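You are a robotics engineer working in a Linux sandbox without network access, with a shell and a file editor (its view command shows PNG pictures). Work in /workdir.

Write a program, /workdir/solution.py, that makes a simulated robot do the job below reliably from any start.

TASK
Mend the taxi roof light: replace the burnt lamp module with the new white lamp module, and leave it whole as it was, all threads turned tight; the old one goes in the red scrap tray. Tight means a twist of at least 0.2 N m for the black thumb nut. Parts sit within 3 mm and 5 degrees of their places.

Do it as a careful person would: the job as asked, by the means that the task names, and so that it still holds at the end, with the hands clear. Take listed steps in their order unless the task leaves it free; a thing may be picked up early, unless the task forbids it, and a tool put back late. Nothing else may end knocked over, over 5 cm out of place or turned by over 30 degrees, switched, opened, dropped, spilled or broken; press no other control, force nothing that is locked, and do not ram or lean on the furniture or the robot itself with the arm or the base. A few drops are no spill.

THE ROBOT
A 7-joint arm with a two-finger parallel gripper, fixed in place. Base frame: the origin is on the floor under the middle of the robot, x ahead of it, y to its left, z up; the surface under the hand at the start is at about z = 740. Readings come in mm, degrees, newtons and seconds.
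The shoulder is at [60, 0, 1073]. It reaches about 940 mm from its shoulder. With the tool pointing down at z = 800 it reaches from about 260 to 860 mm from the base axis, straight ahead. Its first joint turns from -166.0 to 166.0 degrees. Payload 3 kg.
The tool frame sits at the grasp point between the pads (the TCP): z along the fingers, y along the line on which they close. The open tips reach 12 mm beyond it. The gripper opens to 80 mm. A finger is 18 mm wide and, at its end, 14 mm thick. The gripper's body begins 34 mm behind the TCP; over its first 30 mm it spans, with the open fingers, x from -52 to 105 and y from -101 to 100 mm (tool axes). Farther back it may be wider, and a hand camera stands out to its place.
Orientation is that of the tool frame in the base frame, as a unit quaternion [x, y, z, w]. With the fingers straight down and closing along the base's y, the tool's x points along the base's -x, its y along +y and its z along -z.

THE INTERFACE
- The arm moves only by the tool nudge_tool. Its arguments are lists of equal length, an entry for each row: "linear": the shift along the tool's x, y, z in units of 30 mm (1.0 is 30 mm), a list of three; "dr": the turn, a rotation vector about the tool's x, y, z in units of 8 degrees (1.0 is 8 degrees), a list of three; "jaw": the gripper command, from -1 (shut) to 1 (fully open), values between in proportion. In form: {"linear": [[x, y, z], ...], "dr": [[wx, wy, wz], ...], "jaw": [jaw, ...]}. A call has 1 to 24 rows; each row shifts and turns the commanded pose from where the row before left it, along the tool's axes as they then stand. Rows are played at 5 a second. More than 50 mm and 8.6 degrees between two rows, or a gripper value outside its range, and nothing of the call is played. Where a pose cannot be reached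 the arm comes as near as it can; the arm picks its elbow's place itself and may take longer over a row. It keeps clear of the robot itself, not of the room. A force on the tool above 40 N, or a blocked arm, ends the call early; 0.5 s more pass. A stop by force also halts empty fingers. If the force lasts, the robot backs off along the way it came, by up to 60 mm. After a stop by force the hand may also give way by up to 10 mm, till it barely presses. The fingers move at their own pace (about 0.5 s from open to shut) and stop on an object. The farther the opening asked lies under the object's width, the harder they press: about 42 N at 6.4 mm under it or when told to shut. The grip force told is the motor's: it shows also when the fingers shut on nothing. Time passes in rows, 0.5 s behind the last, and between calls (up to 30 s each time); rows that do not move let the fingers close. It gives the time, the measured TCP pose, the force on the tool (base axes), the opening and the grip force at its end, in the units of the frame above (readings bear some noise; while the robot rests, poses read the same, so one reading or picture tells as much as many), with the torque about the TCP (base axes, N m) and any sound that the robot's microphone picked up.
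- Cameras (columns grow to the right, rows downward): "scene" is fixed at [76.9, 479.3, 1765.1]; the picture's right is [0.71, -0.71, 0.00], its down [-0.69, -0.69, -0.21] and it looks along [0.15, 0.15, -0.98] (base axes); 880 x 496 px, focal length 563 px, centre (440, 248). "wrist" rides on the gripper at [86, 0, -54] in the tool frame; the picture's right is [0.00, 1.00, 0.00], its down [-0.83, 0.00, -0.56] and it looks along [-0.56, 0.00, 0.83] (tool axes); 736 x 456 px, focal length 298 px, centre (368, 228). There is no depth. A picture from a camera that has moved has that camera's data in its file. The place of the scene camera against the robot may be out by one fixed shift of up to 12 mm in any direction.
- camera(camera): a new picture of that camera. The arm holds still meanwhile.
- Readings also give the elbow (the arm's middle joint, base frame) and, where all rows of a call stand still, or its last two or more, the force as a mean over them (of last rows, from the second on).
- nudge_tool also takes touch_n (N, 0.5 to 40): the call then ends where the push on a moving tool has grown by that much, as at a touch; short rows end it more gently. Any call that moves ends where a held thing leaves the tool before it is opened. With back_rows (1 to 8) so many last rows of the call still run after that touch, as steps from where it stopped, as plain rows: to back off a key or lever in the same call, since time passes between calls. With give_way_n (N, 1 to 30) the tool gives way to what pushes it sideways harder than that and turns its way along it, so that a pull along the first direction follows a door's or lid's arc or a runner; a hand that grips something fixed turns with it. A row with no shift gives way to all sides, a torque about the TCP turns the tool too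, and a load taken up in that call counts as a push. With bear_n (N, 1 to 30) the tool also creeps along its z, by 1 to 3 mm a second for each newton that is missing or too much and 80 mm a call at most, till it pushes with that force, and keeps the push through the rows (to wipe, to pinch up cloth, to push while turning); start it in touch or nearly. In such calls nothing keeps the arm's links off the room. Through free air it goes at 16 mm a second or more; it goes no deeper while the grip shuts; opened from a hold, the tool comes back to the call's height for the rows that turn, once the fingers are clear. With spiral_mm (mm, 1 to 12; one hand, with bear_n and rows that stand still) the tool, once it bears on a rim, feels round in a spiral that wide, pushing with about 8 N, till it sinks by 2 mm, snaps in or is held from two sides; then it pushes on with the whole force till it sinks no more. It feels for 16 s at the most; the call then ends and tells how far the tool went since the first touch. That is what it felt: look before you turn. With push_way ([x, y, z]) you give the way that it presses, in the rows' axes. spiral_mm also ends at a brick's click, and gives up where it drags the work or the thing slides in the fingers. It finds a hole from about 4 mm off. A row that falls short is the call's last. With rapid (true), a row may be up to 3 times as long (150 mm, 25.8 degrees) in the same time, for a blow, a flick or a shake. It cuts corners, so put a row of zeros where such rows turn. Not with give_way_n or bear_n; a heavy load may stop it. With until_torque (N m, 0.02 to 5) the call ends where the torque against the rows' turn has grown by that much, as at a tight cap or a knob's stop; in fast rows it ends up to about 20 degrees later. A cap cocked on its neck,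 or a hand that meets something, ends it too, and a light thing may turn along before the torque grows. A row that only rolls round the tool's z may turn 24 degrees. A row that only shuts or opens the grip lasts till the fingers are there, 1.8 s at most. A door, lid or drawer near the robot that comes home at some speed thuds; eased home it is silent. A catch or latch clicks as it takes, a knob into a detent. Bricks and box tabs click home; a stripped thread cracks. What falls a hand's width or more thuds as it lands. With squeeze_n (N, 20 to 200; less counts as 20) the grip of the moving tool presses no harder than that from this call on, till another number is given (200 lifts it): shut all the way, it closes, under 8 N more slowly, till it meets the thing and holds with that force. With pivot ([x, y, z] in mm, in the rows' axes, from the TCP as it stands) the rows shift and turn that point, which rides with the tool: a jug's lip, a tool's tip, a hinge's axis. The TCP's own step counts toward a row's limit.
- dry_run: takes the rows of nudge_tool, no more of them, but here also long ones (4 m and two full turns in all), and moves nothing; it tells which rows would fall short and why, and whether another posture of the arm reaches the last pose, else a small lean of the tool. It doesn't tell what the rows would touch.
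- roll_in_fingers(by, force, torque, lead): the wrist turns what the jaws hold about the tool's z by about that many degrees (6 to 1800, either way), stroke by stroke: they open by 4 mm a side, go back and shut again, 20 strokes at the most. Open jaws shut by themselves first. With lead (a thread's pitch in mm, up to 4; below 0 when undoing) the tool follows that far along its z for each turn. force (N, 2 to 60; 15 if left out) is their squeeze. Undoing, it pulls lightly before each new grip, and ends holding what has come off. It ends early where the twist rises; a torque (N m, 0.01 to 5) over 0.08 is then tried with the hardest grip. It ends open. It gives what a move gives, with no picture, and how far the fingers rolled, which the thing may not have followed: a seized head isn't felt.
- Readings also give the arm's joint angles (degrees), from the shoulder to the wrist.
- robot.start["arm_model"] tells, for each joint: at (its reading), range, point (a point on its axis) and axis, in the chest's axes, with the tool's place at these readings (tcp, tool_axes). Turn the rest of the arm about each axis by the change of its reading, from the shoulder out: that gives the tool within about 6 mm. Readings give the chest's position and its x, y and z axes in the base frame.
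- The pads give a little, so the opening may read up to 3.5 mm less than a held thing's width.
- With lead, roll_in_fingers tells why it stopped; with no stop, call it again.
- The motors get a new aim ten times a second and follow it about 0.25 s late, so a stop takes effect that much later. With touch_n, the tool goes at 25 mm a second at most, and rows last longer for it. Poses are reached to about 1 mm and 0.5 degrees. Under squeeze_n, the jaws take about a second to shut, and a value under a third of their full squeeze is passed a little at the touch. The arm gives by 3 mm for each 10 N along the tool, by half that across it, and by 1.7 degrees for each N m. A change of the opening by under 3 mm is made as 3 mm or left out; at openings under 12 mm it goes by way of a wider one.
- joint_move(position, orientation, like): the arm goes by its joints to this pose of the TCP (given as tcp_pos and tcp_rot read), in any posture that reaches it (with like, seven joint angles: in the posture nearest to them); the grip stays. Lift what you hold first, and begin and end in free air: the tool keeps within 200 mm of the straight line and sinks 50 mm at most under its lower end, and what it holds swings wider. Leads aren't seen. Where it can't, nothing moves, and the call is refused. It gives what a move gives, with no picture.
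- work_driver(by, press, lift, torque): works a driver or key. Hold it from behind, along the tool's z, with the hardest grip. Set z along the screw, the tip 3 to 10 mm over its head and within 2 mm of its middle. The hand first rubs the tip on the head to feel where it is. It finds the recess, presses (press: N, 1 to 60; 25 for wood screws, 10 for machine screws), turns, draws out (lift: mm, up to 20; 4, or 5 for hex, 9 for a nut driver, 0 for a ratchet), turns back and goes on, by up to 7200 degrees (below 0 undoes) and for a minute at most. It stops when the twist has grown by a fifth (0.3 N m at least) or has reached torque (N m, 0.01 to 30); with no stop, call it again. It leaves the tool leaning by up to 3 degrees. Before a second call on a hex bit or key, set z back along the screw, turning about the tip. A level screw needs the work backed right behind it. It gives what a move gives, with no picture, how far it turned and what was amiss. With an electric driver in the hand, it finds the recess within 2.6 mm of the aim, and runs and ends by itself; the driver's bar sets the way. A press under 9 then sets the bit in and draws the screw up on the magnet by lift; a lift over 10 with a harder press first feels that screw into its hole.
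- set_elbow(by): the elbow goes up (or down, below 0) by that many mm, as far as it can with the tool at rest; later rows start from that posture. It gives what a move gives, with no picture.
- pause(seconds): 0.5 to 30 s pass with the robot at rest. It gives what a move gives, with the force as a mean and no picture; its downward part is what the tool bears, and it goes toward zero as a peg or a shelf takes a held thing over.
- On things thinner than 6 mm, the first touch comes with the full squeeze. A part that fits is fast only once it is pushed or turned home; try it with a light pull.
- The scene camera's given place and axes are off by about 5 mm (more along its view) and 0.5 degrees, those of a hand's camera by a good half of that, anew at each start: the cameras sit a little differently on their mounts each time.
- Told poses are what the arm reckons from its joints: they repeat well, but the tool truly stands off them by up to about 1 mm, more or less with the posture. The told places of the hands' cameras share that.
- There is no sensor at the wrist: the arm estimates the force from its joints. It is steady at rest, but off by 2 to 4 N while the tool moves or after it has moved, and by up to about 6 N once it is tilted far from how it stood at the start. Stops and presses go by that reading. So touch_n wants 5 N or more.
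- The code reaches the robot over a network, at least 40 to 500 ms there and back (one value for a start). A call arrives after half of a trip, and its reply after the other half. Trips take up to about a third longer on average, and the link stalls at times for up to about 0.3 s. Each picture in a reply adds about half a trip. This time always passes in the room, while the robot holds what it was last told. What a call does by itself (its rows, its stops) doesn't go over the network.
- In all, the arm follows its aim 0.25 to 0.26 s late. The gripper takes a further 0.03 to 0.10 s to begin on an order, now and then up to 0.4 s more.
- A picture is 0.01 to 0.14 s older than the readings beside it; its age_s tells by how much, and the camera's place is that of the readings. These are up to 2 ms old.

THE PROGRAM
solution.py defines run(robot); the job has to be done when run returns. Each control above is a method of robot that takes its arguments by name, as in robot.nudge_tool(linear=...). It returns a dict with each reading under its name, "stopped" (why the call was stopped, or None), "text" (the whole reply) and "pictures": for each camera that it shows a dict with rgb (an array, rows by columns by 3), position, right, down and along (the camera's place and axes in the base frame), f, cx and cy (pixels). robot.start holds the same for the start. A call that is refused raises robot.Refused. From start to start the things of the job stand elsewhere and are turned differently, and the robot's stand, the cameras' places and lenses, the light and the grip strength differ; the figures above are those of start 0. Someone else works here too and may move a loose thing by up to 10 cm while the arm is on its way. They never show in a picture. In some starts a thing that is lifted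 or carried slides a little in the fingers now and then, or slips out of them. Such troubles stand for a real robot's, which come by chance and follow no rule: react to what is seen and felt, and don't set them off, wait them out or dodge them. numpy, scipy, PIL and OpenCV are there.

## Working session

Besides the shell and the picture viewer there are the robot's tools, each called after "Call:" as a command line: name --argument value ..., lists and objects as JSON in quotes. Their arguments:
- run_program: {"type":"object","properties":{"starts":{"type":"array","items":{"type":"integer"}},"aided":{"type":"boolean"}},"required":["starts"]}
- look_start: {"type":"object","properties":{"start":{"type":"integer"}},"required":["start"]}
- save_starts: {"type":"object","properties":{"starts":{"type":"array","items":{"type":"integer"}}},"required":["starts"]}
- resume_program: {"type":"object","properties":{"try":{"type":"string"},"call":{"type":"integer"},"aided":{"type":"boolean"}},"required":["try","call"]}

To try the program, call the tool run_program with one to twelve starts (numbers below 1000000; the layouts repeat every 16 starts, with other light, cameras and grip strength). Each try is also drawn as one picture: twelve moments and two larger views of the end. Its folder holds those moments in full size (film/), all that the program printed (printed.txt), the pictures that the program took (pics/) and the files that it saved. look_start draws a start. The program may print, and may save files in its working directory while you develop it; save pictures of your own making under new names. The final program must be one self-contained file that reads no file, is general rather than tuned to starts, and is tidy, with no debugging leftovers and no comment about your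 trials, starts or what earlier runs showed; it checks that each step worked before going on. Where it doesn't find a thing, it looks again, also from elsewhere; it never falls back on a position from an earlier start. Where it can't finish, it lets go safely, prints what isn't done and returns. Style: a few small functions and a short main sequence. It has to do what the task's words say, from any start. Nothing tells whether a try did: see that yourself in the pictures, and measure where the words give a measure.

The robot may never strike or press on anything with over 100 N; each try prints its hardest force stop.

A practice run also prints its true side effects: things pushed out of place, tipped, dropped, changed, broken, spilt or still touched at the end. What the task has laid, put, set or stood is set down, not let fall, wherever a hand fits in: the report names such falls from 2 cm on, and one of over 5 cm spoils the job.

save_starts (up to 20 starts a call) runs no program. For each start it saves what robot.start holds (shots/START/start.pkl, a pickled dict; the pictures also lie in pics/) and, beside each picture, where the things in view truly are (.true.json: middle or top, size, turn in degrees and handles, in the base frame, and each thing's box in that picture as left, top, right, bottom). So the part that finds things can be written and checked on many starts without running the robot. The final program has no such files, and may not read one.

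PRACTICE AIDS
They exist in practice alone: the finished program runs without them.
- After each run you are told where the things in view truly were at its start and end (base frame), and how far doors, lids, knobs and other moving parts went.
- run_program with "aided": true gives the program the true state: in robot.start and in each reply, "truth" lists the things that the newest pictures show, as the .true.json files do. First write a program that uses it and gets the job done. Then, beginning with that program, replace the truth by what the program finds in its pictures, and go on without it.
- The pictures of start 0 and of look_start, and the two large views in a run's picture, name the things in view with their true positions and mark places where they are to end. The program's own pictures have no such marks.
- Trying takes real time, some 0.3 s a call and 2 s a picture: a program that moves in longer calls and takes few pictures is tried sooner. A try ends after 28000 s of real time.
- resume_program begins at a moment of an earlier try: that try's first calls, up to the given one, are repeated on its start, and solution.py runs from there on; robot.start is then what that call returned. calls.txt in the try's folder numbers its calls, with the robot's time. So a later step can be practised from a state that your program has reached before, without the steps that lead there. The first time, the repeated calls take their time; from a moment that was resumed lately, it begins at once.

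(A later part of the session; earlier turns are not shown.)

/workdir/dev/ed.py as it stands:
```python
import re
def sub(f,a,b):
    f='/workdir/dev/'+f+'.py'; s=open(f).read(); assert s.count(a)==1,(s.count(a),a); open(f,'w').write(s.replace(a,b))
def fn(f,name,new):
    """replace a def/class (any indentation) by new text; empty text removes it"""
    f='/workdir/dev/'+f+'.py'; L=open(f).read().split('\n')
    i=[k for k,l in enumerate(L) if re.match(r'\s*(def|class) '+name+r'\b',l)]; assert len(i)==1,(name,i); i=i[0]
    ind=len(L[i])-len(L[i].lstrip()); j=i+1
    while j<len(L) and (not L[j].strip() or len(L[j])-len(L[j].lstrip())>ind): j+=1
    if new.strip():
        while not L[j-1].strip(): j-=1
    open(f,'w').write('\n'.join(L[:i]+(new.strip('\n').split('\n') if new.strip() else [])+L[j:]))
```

View /workdir/runs/013_start14/film.png

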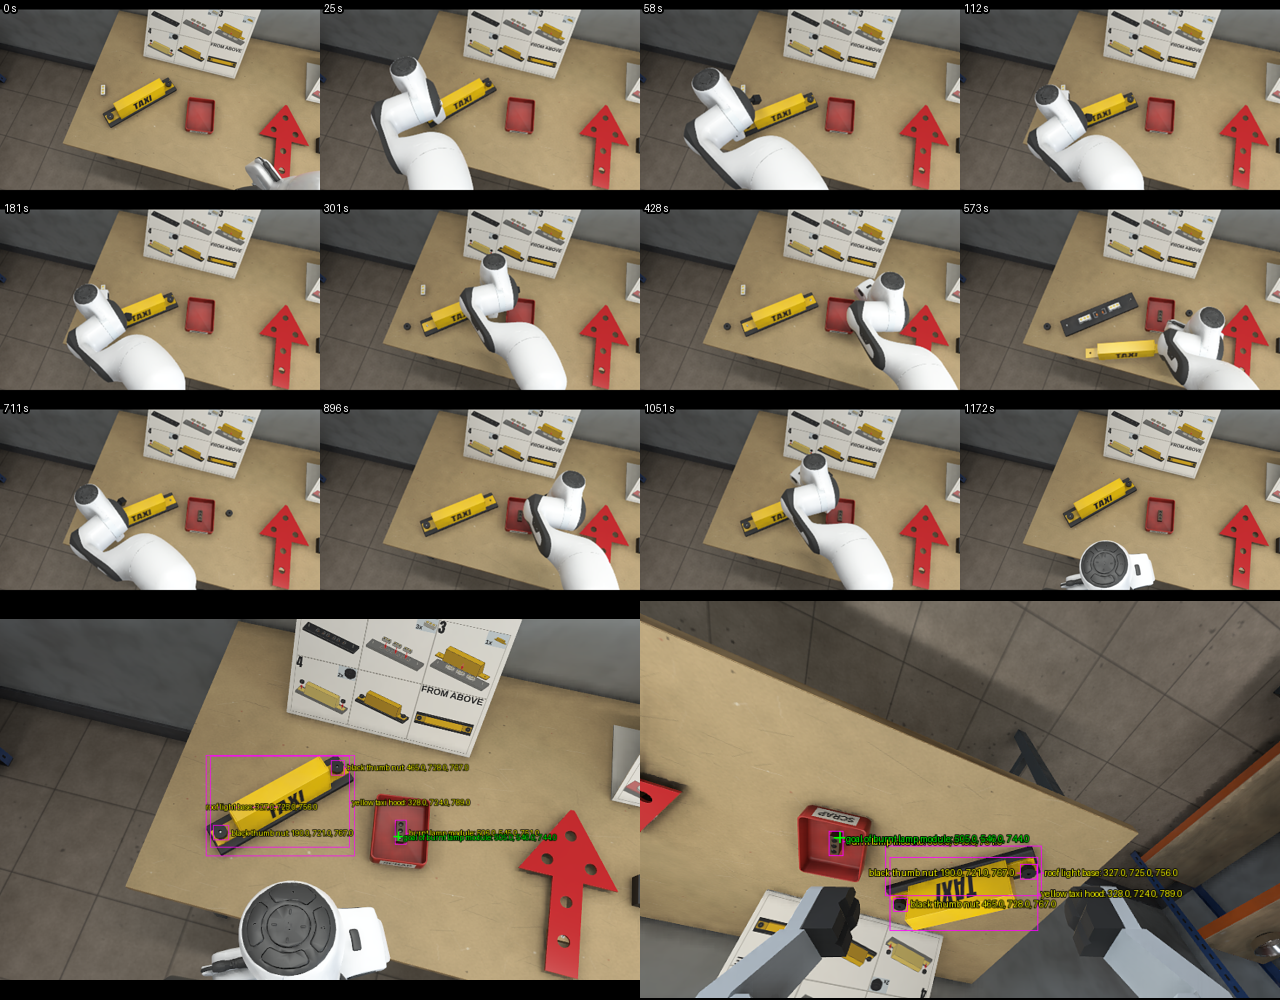

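```bash
cd /workdir/dev; wc -l p1* p3* p4* p5* p6* dbg.py ed.py mk.sh; cat mk.sh; cat p1*
```

```text
  201 p1.py
  136 p3.py
   78 p4.py
  245 p5.py
  428 p6.py
   61 dbg.py
   12 ed.py
    3 mk.sh
 1164 total
cd /workdir/dev; cat p1.py p3.py p4.py p5.py p6.py > final.py
if [ "$1" = final ]; then cp final.py ../solution.py; else cat final.py dbg.py $1 > ../solution.py; fi
python3 -m py_compile ../solution.py; wc -l final.py
"""Mend the taxi roof light: open it, swap the burnt lamp module, close it tight again.

Lengths are in mm and angles in degrees. Poses are 4x4 matrices in the robot's base frame;
a thing's origin is the middle of its foot, with x along its length.
"""
import itertools

import cv2
import numpy as np
from scipy import ndimage
from scipy.optimize import least_squares, minimize
from scipy.spatial import ConvexHull
from scipy.spatial.transform import Rotation

TABLE = 740.0
DECK = 14.0                      # top of the light's base plate
TAB = 5.0                        # thickness of the hood's tabs
RIM = 5.0                        # height of the sockets' rims
STUDS = (-138.0, 138.0)          # places along the base
SOCKETS = (-64.0, 0.0, 64.0)


class Trouble(Exception):
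    """A step of the job could not be done."""


# ---------------------------------------------------------------- poses

def pose(x=0.0, y=0.0, z=0.0, yaw=0.0, pitch=0.0, roll=0.0):
    matrix = np.eye(4)
    matrix[:3, :3] = Rotation.from_euler("ZYX", [yaw, pitch, roll], degrees=True).as_matrix()
    matrix[:3, 3] = x, y, z
    return matrix


def tool_pose(point, yaw, lean=0.0):
    """Fingers down, camera toward `yaw`; a positive lean raises the camera."""
    return pose(*point, yaw, -lean, 180.0)


def shifted(matrix, x=0.0, y=0.0, z=0.0):
    return pose(x, y, z) @ matrix


def apply(matrix, points):
    return np.asarray(points) @ matrix[:3, :3].T + matrix[:3, 3]


def local(matrix, points):
    return (np.asarray(points) - matrix[:3, 3]) @ matrix[:3, :3]


def place_of(matrix):
    return matrix[:3, 3]


def yaw_of(matrix):
    return np.degrees(np.arctan2(matrix[1, 0], matrix[0, 0]))


def tilt_of(matrix):
    return np.degrees(np.arccos(np.clip(matrix[2, 2], -1, 1)))


def turn_of(matrix):
    return Rotation.from_matrix(matrix[:3, :3]).as_rotvec(degrees=True)


def relative(a, b):
    """Pose b in the frame of pose a."""
    return np.linalg.solve(a, b)


def apart(a, b):
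    """Distance and angle between two poses."""
    step = relative(a, b)
    return np.linalg.norm(place_of(step)), np.linalg.norm(turn_of(step))


def wrap(angle, period=360.0):
    return (angle + period / 2) % period - period / 2


def aligned(matrix, yaw, period):
    """The same pose of a symmetric part, named so that its yaw is nearest to the given one."""
    return matrix @ pose(yaw=period * np.round((yaw - yaw_of(matrix)) / period))


# ---------------------------------------------------------------- shapes of the parts

def rectangle(length, width, z, x=0.0, y=0.0):
    return np.array([[x + i * length / 2, y + j * width / 2, z]
                     for i, j in ((1, 1), (-1, 1), (-1, -1), (1, -1), (1, 1))])


def circle(radius, z, x=0.0, sides=16):
    angles = np.radians(np.linspace(0, 360, sides + 1))
    return np.column_stack([x + radius * np.cos(angles), radius * np.sin(angles), z + 0 * angles])


def block(length, width, bottom, top, x=0.0, y=0.0, fillet=0.0):
    core = np.vstack([rectangle(length - 2 * fillet, width - 2 * fillet, z, x, y)
                      for z in (bottom + fillet, top - fillet)])
    ball = [np.array(d) / np.linalg.norm(d) for d in itertools.product((-1, 0, 1), repeat=3) if any(d)]
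    return np.vstack([core + fillet * d for d in ball])


def turned(profile, x=0.0, sides=16):
    return np.vstack([circle(radius, z, x, sides) for radius, z in profile])


def faces_of(solid):
    return np.unique(ConvexHull(solid).equations.round(5), axis=0)


def edges_of(solid):
    """Both ends of each edge of a convex solid, and the normals of the two faces that meet there."""
    hull = ConvexHull(solid)
    normals = hull.equations[:, :3]
    for face, neighbours in enumerate(hull.neighbors):
        for k, other in enumerate(neighbours):
            if other > face and normals[face] @ normals[other] < 0.999:
                yield *solid[np.delete(hull.simplices[face], k)], normals[face], normals[other]


def cloud(low, high, pitch=12.0):
    """Points on the bottom and the top of a box."""
    xs, ys = (np.linspace(a, b, int((b - a) / pitch) + 2) for a, b in zip(low[:2], high[:2]))
    return np.array(list(itertools.product(xs, ys, (low[2], high[2]))))


class Shape:
    """Convex solids, lines seen on their tops, and screens (solids that may hide some of it)."""

    def __init__(self, solids, lines=(), screens=(), spacing=2.0):
        self.solids = [faces_of(solid) for solid in [*solids, *screens]]
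        self.boxes = [(solid.min(axis=0), solid.max(axis=0)) for solid in [*solids, *screens]]
        self.cloud = np.vstack([cloud(*box) for box in self.boxes])
        self.corners = np.vstack(solids)[ConvexHull(np.vstack(solids)).vertices]
        self.middle = (self.corners.min(axis=0) + self.corners.max(axis=0)) / 2
        edges = [edge for solid in solids for edge in edges_of(solid)]
        edges += [(a, b, (0, 0, 1), (0, 0, -1)) for line in lines for a, b in zip(line, line[1:])]
        samples = []
        for a, b, left, right in edges:
            length = np.linalg.norm(b - a)
            count = int(np.ceil(length / spacing))
            samples += [(a + (b - a) * (k + 0.5) / count, (b - a) / length, left, right) for k in range(count)]
        self.points, self.tangents, self.left, self.right = np.array(samples).transpose(1, 0, 2)

    def hides(self, at, points, eye):
        """Which of the points the shape, standing at `at`, hides from `eye`."""
        points, eye = local(at, points), local(at, eye)
        hidden = np.zeros(len(points), bool)
        for faces in self.solids:
            start = points @ faces[:, :3].T + faces[:, 3] + 0.05
            rate = (eye - points) @ faces[:, :3].T + 1e-9
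            enter = np.where(rate < 0, -start / rate, 0).max(axis=1)
            leave = np.where(rate > 0, -start / rate, 1).min(axis=1)
            hidden |= enter < leave
        return hidden

    def outline(self, at, eye):
        """Which edge samples lie between a face turned to `eye` and one turned away."""
        sight = local(at, eye) - self.points
        return np.flatnonzero((sight * self.left).sum(axis=1) * (sight * self.right).sum(axis=1) < 0)

    def distance(self, at, points):
        """About how near the nearest of the points is; never too much."""
        points, nearest = local(at, points), np.inf
        for box, faces in zip(self.boxes, self.solids):
            gaps = np.linalg.norm(points - points.clip(*box), axis=1)
            near = gaps < 20
            gaps[near] = np.maximum(gaps[near], (points[near] @ faces[:, :3].T + faces[:, 3]).max(axis=1))
            nearest = min(nearest, gaps.min())
        return nearest


def finger(side):
    """A solid that encloses one finger, in the tool frame with the jaws shut."""
    return np.vstack([rectangle(width, thick, z, y=side * thick / 2)
                      for width, thick, z in ((19, 15, 12), (21, 19, -8), (24, 29, -34))])


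def holder(x, end):
    """The outer rim of one of the two brackets of a module's socket."""
    return np.array([[x + end * along, across, DECK + RIM]
                     for along, across in ((14, -12.4), (26.4, -12.4), (26.4, 12.4), (14, 12.4))])


BASE = Shape([block(320, 70, 0, DECK, fillet=3), *(turned([(3, DECK), (3, 30.7), (1.7, 32)], x) for x in STUDS)],
             [holder(x, end) for x in SOCKETS for end in (-1, 1)],
             [block(47, 19, DECK, DECK + 16, x) for x in SOCKETS], spacing=3)
HOOD = Shape([np.vstack([rectangle(210, 57.6, 0), rectangle(209.4, 38, 70)]), block(312, 36, 0, TAB)],
             [circle(3.6, TAB, x) for x in STUDS], spacing=3)
NUT = Shape([turned([(14, 6), (14, 17)], sides=10), turned([(6, 0), (6, 6)])], [circle(3, 17)])
MODULE = Shape([block(46.2, 18.2, 0, 15.1, fillet=1.5), *(turned([(5, 15.1), (3.8, 16.6)], x) for x in (-14, 0, 14))])
TRAY = Shape([np.vstack([turned([(10, 0), (10, 35)]) + corner for corner in rectangle(87, 117, 0)])], spacing=4)
FINGERS = {side: Shape([finger(side)], spacing=10) for side in (-1, 1)}
HAND = np.vstack([cloud((-32, -103, -100), (32, 103, -34)),       # the gripper's body,
                  cloud((-75, -45, -130), (-32, 45, -45)),        # its rear housing
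                  cloud((32, -25, -100), (112, 25, -45))])        # and the camera
```

```bash
cd /workdir/dev; cat p3* p4*
```

```text
# ---------------------------------------------------------------- seeing

LYING = (10, 10, 0, 10, 0, 0)                 # freedom of a part that lies flat (see fit)


def colours_of(image):
    """Masks of the colours that matter, judged against the table's tan to be rid of the colour cast."""
    red, green, blue = image.transpose(2, 0, 1)
    tan = (green > 0.76 * red) & (green < 0.98 * red) & (blue > 0.45 * red) & (green - blue > 0.14 * red) & (red > 70)
    red, green, blue = (image / np.median(image[tan] if tan.any() else image[0], axis=0)).transpose(2, 0, 1)
    return {"table": (abs(green - red) < 0.1 * red) & (blue > 0.78 * green) & (blue < 1.11 * green) & (green > 0.4),
            "white": (blue > 1.14 * green) & (green > 0.9 * red) & (green > 0.8),
            "dark": (blue > 0.95 * green) & (green > 0.78 * red) & (green < 0.55),
            "yellow": (blue < np.where(green > 1.2, 0.9, 0.62) * green) & (green > 0.8 * red) & (green > 0.25),
            "red": (green < 0.68 * red) & (red > 0.3)}


def blobs(mask):
    """The convex outline of each patch of a mask, and the share of it that the patch fills."""
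    closed = cv2.morphologyEx(mask.astype(np.uint8), cv2.MORPH_CLOSE, np.ones((3, 3)))
    for contour in cv2.findContours(closed, cv2.RETR_EXTERNAL, cv2.CHAIN_APPROX_SIMPLE)[0]:
        if cv2.contourArea(contour) > 30:
            hull = cv2.convexHull(contour).astype(np.float32)
            yield hull, cv2.contourArea(contour) / cv2.contourArea(hull)


def large_patches(mask, share):
    """The patches of a mask that have at least that share of the largest one's area, without specks."""
    patches = ndimage.label(ndimage.binary_opening(ndimage.median_filter(mask, 5), iterations=3))[0]
    sizes = np.bincount(patches[patches > 0], minlength=2)
    return sizes[patches] >= max(share * sizes.max(), 1)


def overlap(a, b):
    both = cv2.intersectConvexConvex(a, b)[0]
    return both / max(cv2.contourArea(a) + cv2.contourArea(b) - both, 1.0)


class View:
    """A picture with its camera, and the shapes (with their poses) that may hide something in it."""

    def __init__(self, picture, mount, screens):
        self.image = cv2.GaussianBlur(picture["rgb"].astype(np.float32), (0, 0), 0.7) + 1
        self.colours = colours_of(self.image)
        self.told = np.eye(4)
        self.told[:3] = np.column_stack([picture[key] for key in ("right", "down", "along", "position")])
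        self.camera = self.told @ mount
        self.focal, self.centre = picture["f"], np.array([picture["cx"], picture["cy"]]) - 0.5
        self.screens = screens

    def project(self, points):
        seen = local(self.camera, points)
        return self.centre + self.focal * seen[..., :2] / np.maximum(seen[..., 2:], 1.0)

    def at_height(self, pixel, z):
        ray = self.camera[:3, :3] @ [*(pixel - self.centre) / self.focal, 1]
        return place_of(self.camera) + ray * (z - self.camera[2, 3]) / min(ray[2], -0.01)

    def inside(self, pixels, border=4):
        return ((pixels > border) & (pixels < np.array(self.image.shape[1::-1]) - border)).all(axis=-1)

    def sample(self, mask, points):
        pixels = np.moveaxis(self.project(points)[..., ::-1], -1, 0)
        return ndimage.map_coordinates(mask, pixels, order=0)

    def hull(self, shape, at):
        return cv2.convexHull(self.project(apply(at, shape.corners)).astype(np.float32))


def match_edges(view, part, at, search):
    """For each visible outline sample: the point, its normal in the picture, the nearest strong
    picture edge along that normal, and whether there was one."""
    shape, eye = part.shape, place_of(view.camera)
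    shown = shape.outline(at, eye)
    shown = shown[view.inside(view.project(apply(at, shape.points[shown])))]
    for screen, screen_at in {**view.screens, part: (shape, at)}.values():
        shown = shown[~screen.hides(screen_at, apply(at, shape.points[shown]), eye)]
    points = shape.points[shown]
    pixels = view.project(apply(at, points))
    along = view.project(apply(at, points + 0.1 * shape.tangents[shown])) - pixels
    normals = along[:, ::-1] * (1, -1) / (np.linalg.norm(along, axis=1, keepdims=True) + 1e-9)
    steps = np.arange(-search - 1, search + 1.1, 0.5)
    grid = pixels[:, None] + steps[:, None] * normals[:, None]
    profile = np.stack([ndimage.map_coordinates(view.image[..., k], grid.T[::-1], order=1, mode="nearest").T
                        for k in range(3)], axis=-1)
    slope = np.linalg.norm(profile[:, 2:] - profile[:, :-2], axis=-1)
    before, here, after = slope[:, :-2], slope[:, 1:-1], slope[:, 2:]
    peaks = (here >= before) & (here > after) & (here > 4)
    best = (peaks * np.sqrt(here) * np.exp(-(steps[2:-2] / search) ** 2)).argmax(axis=1)
    pick = np.arange(len(points)), best
    offset = steps[2:-2][best] + 0.25 * (after - before)[pick] / np.maximum((2 * here - before - after)[pick], 1e-3)
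    return points, normals, pixels + offset[:, None] * normals, peaks[pick]


def fit(part, guess, views, freedom, searches=(8, 5, 3, 2), mount_freedom=None):
    """Refine a pose till the part's outline lies on the pictures' edges.

    `freedom` is the expected error in x, y, z, yaw, pitch and roll; with `mount_freedom` the camera's
    seat on its mount is fitted too. Returns the pose and the share of the outline that was confirmed."""
    def posed(change):
        if mount_freedom:
            for view in views:
                view.camera = view.told @ pose(*change[6:] * mount_freedom)
        return guess @ pose(*change[:6] * freedom)

    def misses(change):
        at = posed(change)
        return np.concatenate([((view.project(apply(at, points)) - edge) * normals).sum(axis=1)[found]
                               for view, (points, normals, edge, found) in zip(views, matches)])

    change = np.zeros(12 if mount_freedom else 6)
    for search in searches:
        matches = [match_edges(view, part, posed(change), search) for view in views]
        for _ in range(3):
            weights = 1 / np.hypot(1, 4 * misses(change) / search)
            change = least_squares(lambda c: np.concatenate([weights * misses(c), c]), change, method="lm").x
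    samples = sum(len(match[0]) for match in matches)
    return posed(change), np.sum(abs(misses(change)) < 1.0) / max(samples, 12)


def sightings(view, part, foot):
    """Poses, with the foot at that height, in which the part covers a patch of its colour; each with a score."""
    for hull, filled in blobs(view.colours[part.colour]):
        def unlike(numbers):
            return 1 - overlap(hull, view.hull(part.shape, pose(*numbers[:2], foot, numbers[2])))

        x, y, _ = view.at_height(np.array(cv2.minAreaRect(hull)[0]), foot + part.shape.middle[2])
        guess = min(([x, y, yaw] for yaw in range(0, part.period, 12)), key=unlike)
        if filled > 0.6 and unlike(guess) < 0.55 and np.hypot(x, y) < 1000:
            options = {"initial_simplex": guess + 5 * np.eye(4, 3), "xatol": 0.3, "fatol": 1}
            best = minimize(unlike, guess, method="Nelder-Mead", options=options)
            if best.fun < 0.3:
                at, share = fit(part, pose(*best.x[:2], foot, best.x[2]), [view], LYING, (4, 3, 2))
                yield share - 2 * best.fun, at


# ---------------------------------------------------------------- moving

SHOULDER = np.array([60.0, 0.0, 1073.0])
WRIST_MIDDLE, WRIST_RANGE = 225.0, 164.0      # tool yaw, counted from the arm's direction


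def azimuth(point):
    return np.degrees(np.arctan2(point[1] - SHOULDER[1], point[0] - SHOULDER[0]))


def wrist_turn(tool):
    """How far the last joint stands from the middle of its range."""
    return wrap(yaw_of(tool) - azimuth(place_of(tool)) - WRIST_MIDDLE)


def reach_left(tool):
    """How much farther the arm could stretch at this pose of the tool."""
    x, y, z = local(tool, SHOULDER)
    return 719.0 - np.hypot(z + 207.0, np.hypot(x, y) - 88.0)


def route(start, goal, step):
    """Poses along the straight line, turning the way that keeps the wrist off its stops."""
    def numbers(tool):
        _, pitch, roll = Rotation.from_matrix(tool[:3, :3]).as_euler("ZYX", degrees=True)
        return np.array([*place_of(tool), azimuth(place_of(tool)) + WRIST_MIDDLE + wrist_turn(tool), pitch, roll % 360])

    a, b = numbers(start), numbers(goal)
    count = int(max(np.linalg.norm((b - a)[:3]) / step, np.linalg.norm((b - a)[3:]) / 7.5)) + 1
    return [pose(*row) for row in np.linspace(a, b, count + 1)]


class Arm:
    def __init__(self, robot):
        self.robot, self.reading = robot, robot.start
        self.opening = 80.0
        self.sounds = ""

    @property
    def at(self):
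        tool = pose(*self.reading["tcp_pos"])
        tool[:3, :3] = Rotation.from_quat(self.reading["tcp_rot"]).as_matrix()
        return tool

    @property
    def width(self):
        return self.reading["gripper_width"]

    def play(self, rows, **options):
        """Play rows of (step in the tool frame, opening). False if they were stopped."""
        for first in range(0, len(rows), 24):
            steps, openings = zip(*rows[first:first + 24])
            self.reading = self.robot.nudge_tool(linear=[(place_of(step) / 30).tolist() for step in steps],
                                                 dr=[(turn_of(step) / 8).tolist() for step in steps],
                                                 jaw=[opening / 40 - 1 for opening in openings], **options)
            self.opening = openings[-1]
            self.sounds += str(self.reading.get("heard", ""))
            if self.reading["stopped"] or "out of reach" in self.reading["text"]:
                return False
        return True

    def move(self, goal, step=40.0, **options):
        poses = route(self.at, goal, step)
        return self.play([(relative(a, b), self.opening) for a, b in zip(poses, poses[1:])], **options)

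    def rise(self, by, step=10.0, **options):
        return self.move(shifted(self.at, z=by), step, **options)

    def settle(self, goal, within=0.25):
        """Take out what the joints' friction has left of the way to a nearby goal."""
        for _ in range(5):
            if max(apart(self.at, goal)) > within:
                self.move(goal, 5)

    def jaws(self, opening):
        self.play([(np.eye(4), opening)])
```

```bash
cd /workdir/dev; cat p5*
```

```text
# ---------------------------------------------------------------- the bench and what is on it

CELL = 5.0                                    # the table is mapped in square cells
CELLS = np.stack(np.meshgrid(*[np.arange(-1200, 1200, CELL)] * 2, [TABLE], indexing="ij"), axis=-1)[:, :, 0]


class Part:
    """A thing of the job. It lies by itself, or rides on a holder: the light's base or the arm."""

    def __init__(self, name, shape, colour, period=180, grip_height=0.0, width=0.0):
        self.name, self.shape, self.colour, self.period = name, shape, colour, period
        self.grip, self.width = tool_pose((0, 0, grip_height), 0), width
        self.holder = self.offset = None

    @property
    def at(self):
        return self.holder.at @ self.offset if self.holder else self.offset

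    def put(self, at, holder=None):
        self.holder, self.offset = holder, relative(holder.at, at) if holder else at


class Table:
    """Where the table is bare, and how far it is to other things that lie or stand on it."""

    def __init__(self, wrist_views, scene_views, parts):
        bare = np.zeros(CELLS.shape[:2], bool)
        for view in wrist_views:
            steep = np.linalg.norm(CELLS - place_of(view.camera), axis=-1) < 2.2 * (view.camera[2, 3] - TABLE)
            bare |= steep & view.sample(large_patches(view.colours["table"], 0.1), CELLS)
        bare = large_patches(bare, 1)
        outline = cv2.convexHull(np.argwhere(bare)[:, ::-1].astype(np.int32))
        top = cv2.fillConvexPoly(np.zeros(bare.shape), outline, 1) > 0
        for part in parts:
            bare |= top & (abs(local(part.at, CELLS)) < part.shape.corners.max(axis=0) + 35).all(axis=-1)
        other = ndimage.binary_opening(ndimage.binary_erosion(top, iterations=3) & ~bare)
        white = np.all([view.sample(view.colours["white"], CELLS) for view in scene_views], axis=0)
        sheets = ndimage.binary_opening(ndimage.binary_closing(white & other, iterations=6), np.ones((7, 7)))
        leaflets = ndimage.binary_dilation(sheets, iterations=8, mask=other)
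        self.gaps = [CELL * ndimage.distance_transform_edt(free) for free in (bare, ~other, ~leaflets)]

    def gaps_at(self, points):
        cells = np.round((points - CELLS[0, 0])[:, :2] / CELL).astype(int).clip(0, len(CELLS) - 1)
        return [gaps[tuple(cells.T)] for gaps in self.gaps]

    def support(self, points):
        """How much bare table there is around all of the points."""
        return self.gaps_at(points)[0].min()

    def clearance(self, points):
        _, low, tall = self.gaps_at(points)
        heights = points[:, 2] - TABLE
        return min(np.maximum(low, heights - 35).min(), (tall + 0.2 * heights * (tall > 0)).min())


def easiest(options, strains, slack=0.0):
    """The option whose strains add up to the least, then those within `slack` of it."""
    rated, limit = [], np.inf
    for option in options:
        total = 0.0
        for strain in strains(option):
            total += max(strain, 0.0)
            if total >= limit:
                break
        else:
            rated.append((total, option))
            limit = min(limit, total + slack)
    if not rated:
        raise Trouble("it is out of the arm's reach")
    return [option for total, option in sorted(rated, key=lambda pair: pair[0]) if total <= limit]


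def hand_points(tool, opening):
    fingers = [shape.cloud + (0, side * opening / 2, 0) for side, shape in FINGERS.items()]
    return apply(tool, np.vstack([HAND, *fingers]))


class Bench:
    def __init__(self, robot):
        self.robot, self.arm = robot, Arm(robot)
        self.mount = np.eye(4)
        self.table = None
        self.base = Part("light's base", BASE, "dark")
        self.hood = Part("hood", HOOD, "yellow", grip_height=51, width=46)
        self.nuts = [Part("thumb nut", NUT, "dark", period=36, grip_height=22, width=26.5) for _ in STUDS]
        self.new = Part("new module", MODULE, "white", grip_height=19, width=17.5)
        self.old = Part("burnt module", MODULE, "dark", grip_height=19, width=17.5)
        self.tray = Part("scrap tray", TRAY, "red")
        self.light = [self.base, self.hood, *self.nuts]
        self.seats = {self.hood: pose(z=DECK), **{nut: pose(x, 0, DECK + TAB) for nut, x in zip(self.nuts, STUDS)}}
        self.home = None

    @property
    def parts(self):
        return [part for part in (*self.light, self.new, self.old, self.tray) if part.offset is not None]

    @property
    def held(self):
        return next((part for part in self.parts if part.holder is self.arm), None)

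    def seat(self, part):
        return self.base.at @ self.seats[part]

    def view(self, camera="wrist"):
        screens = {part: (part.shape, part.at) for part in self.parts}
        for side, shape in FINGERS.items():
            screens[side] = shape, self.arm.at @ pose(y=side * (self.arm.width / 2 - 2))
        picture = self.robot.camera(camera=camera)["pictures"][camera]
        return View(picture, self.mount if camera == "wrist" else np.eye(4), screens)

    def clearance(self, points, apart_from=()):
        gaps = [part.shape.distance(part.at, points) for part in self.parts
                if part not in apart_from and part.holder is not self.arm]
        return min([*gaps, self.table.clearance(points) if self.table else np.inf])

    def strains(self, tool, opening, apart_from=(), spare_reach=40.0):
        """By how much a pose of the tool falls short of easy reach and of room around the hand."""
        for margin, wanted in ((reach_left(tool), spare_reach), (WRIST_RANGE - abs(wrist_turn(tool)), 15)):
            yield wanted - margin if margin > 3 else np.inf
        yield 5 * (12 - self.clearance(hand_points(tool, opening), apart_from))

    def travel(self, goal):
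        """Go to a pose in free air, at the lowest height that clears everything on the way."""
        arm, held = self.arm, self.held
        load = apply(held.offset, held.shape.cloud) if held else np.empty((0, 3))
        for z in max(arm.at[2, 3], goal[2, 3]) + np.arange(0, 200, 10):
            ends = [shifted(end, z=z - end[2, 3]) for end in (arm.at, goal)]
            swept = [np.vstack([hand_points(tool, arm.width), apply(tool, load)]) for tool in route(*ends, 15)]
            if z > TABLE + 170 or self.clearance(np.vstack(swept)) > 8:
                break
        for stop in (*ends, goal):
            if max(apart(arm.at, stop)) > 2 and not arm.move(stop, 25 if held else 40):
                raise Trouble("the arm was stopped on its way")

    def view_from(self, tool):
        """Look with the hand's camera from about there."""
        toward = azimuth(place_of(tool))
        options = [pose(yaw=toward) @ pose(-back) @ pose(yaw=-toward) @ tool for back in range(0, 300, 10)]
        self.travel(easiest(options, lambda option: self.strains(option, self.arm.width, spare_reach=15))[0])
        return self.view()

    def overview(self, direction, distance=420.0):
        """Look with both cameras, the hand high up."""
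        tool = pose(*SHOULDER, direction) @ tool_pose((np.clip(distance, 420, 760), 0, -20), 180)
        return [self.view_from(tool), self.view("scene")]

    def overview_of(self, point, turn=0.0):
        return self.overview(azimuth(point) + turn, np.linalg.norm((point - SHOULDER)[:2]))


# ---------------------------------------------------------------- finding and measuring

def spot(part, views, foot=TABLE):
    """The best sighting of a part, not far from where it last was; None if there is none."""
    seen = [sighting for view in views for sighting in sightings(view, part, foot)
            if part.offset is None or apart(part.at, sighting[1])[0] < 160]
    score, at = max(seen, key=lambda sighting: sighting[0], default=(0, None))
    if score < 0.45:
        return None
    return at if part.offset is None else aligned(at, yaw_of(part.at), part.period)


def search(bench, part, around, views=(), foot=TABLE):
    """Find a part in the given views, or else by looking around."""
    at = spot(part, views, foot)
    for turn in (0, -15, 15, 40, -40):
        if at is None:
            at = spot(part, bench.overview_of(around, turn), foot)
    if at is None:
        raise Trouble(f"the {part.name} is nowhere to be seen")
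    return at


def find_light(bench, around, views=()):
    """Find the closed light by its hood. The base's x axis is taken the way that suits the wrist."""
    hood = search(bench, bench.hood, around, views, TABLE + DECK)
    yaw = azimuth(place_of(hood)) + WRIST_MIDDLE if bench.base.offset is None else yaw_of(bench.base.at)
    bench.base.put(aligned(shifted(hood, z=-DECK), yaw, 180))


def calibrate(bench):
    """Find how the hand's camera really sits, by looking at one end of the light from all round."""
    base = bench.base
    end = min((place_of(nut.at) for nut in bench.nuts), key=lambda point: np.linalg.norm(point - SHOULDER))
    views = [bench.view_from(tool_pose(end + (0, 0, height), azimuth(end) + WRIST_MIDDLE + turn))
             for turn, height in ((-45, 200), (-110, 110), (20, 110), (90, 110))]
    for _ in range(2):
        at, share = fit(base, base.at, views, LYING, (20, 12, 6, 3, 2, 2), mount_freedom=(3, 3, 3, 0.5, 0.5, 0.5))
        base.put(at)
        for view in views:
            view.screens.update({part: (part.shape, part.at) for part in bench.light})
    if share < 0.85:
        raise Trouble("the light's base could not be measured")
    bench.mount = relative(views[0].told, views[0].camera)


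def survey(bench):
    scene = bench.view("scene")
    middle = scene.at_height(scene.centre, TABLE)
    views = [view for turn in (20, -25) for view in bench.overview(azimuth(middle) + turn)]
    find_light(bench, middle, views)
    for part in bench.light[1:]:
        part.put(bench.seat(part), bench.base)
    middle = place_of(bench.base.at)
    views += bench.overview_of(middle)
    find_light(bench, middle, views[::2])
    for part in (bench.tray, bench.new):
        part.put(search(bench, part, middle, views))
    bench.table = Table(views[::2], views[1:4:2], bench.parts)
    calibrate(bench)
    bench.home = bench.base.at


def close_views(bench, part, yaw):
    """Look at both ends of a long part, or from right above a small one."""
    if part.shape in (BASE, HOOD):
        return [bench.view_from(part.at @ tool_pose((x, 0, 150), 0)) for x in (-160, 110)]
    return [bench.view_from(tool_pose(place_of(part.at) + (0, 0, 110 if part is bench.tray else 85), yaw))]


def measure(bench, part, yaw=0.0):
    """Take a close look at a part on the table; find it again if it has been moved."""
    for _ in range(3):
        views = close_views(bench, part, yaw)
        at, share = fit(part, part.at, views, LYING, (16, 8, 5, 3, 2))
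        if share > (0.5 if part is bench.tray else 0.7):
            part.put(at)
            return views
        if part is bench.base and bench.hood.holder is part:
            find_light(bench, place_of(part.at))
        else:
            part.put(search(bench, part, place_of(part.at), views))
    raise Trouble(f"the {part.name} could not be measured")


def review(bench):
    """See whether the loose things still lie where they were."""
    views = bench.overview_of(place_of(bench.base.at))
    for part in bench.parts:
        if part.holder is None and part is not bench.base:
            at = spot(part, views)
            if at is not None and apart(at, part.at)[0] > 8:
                part.put(at)
```

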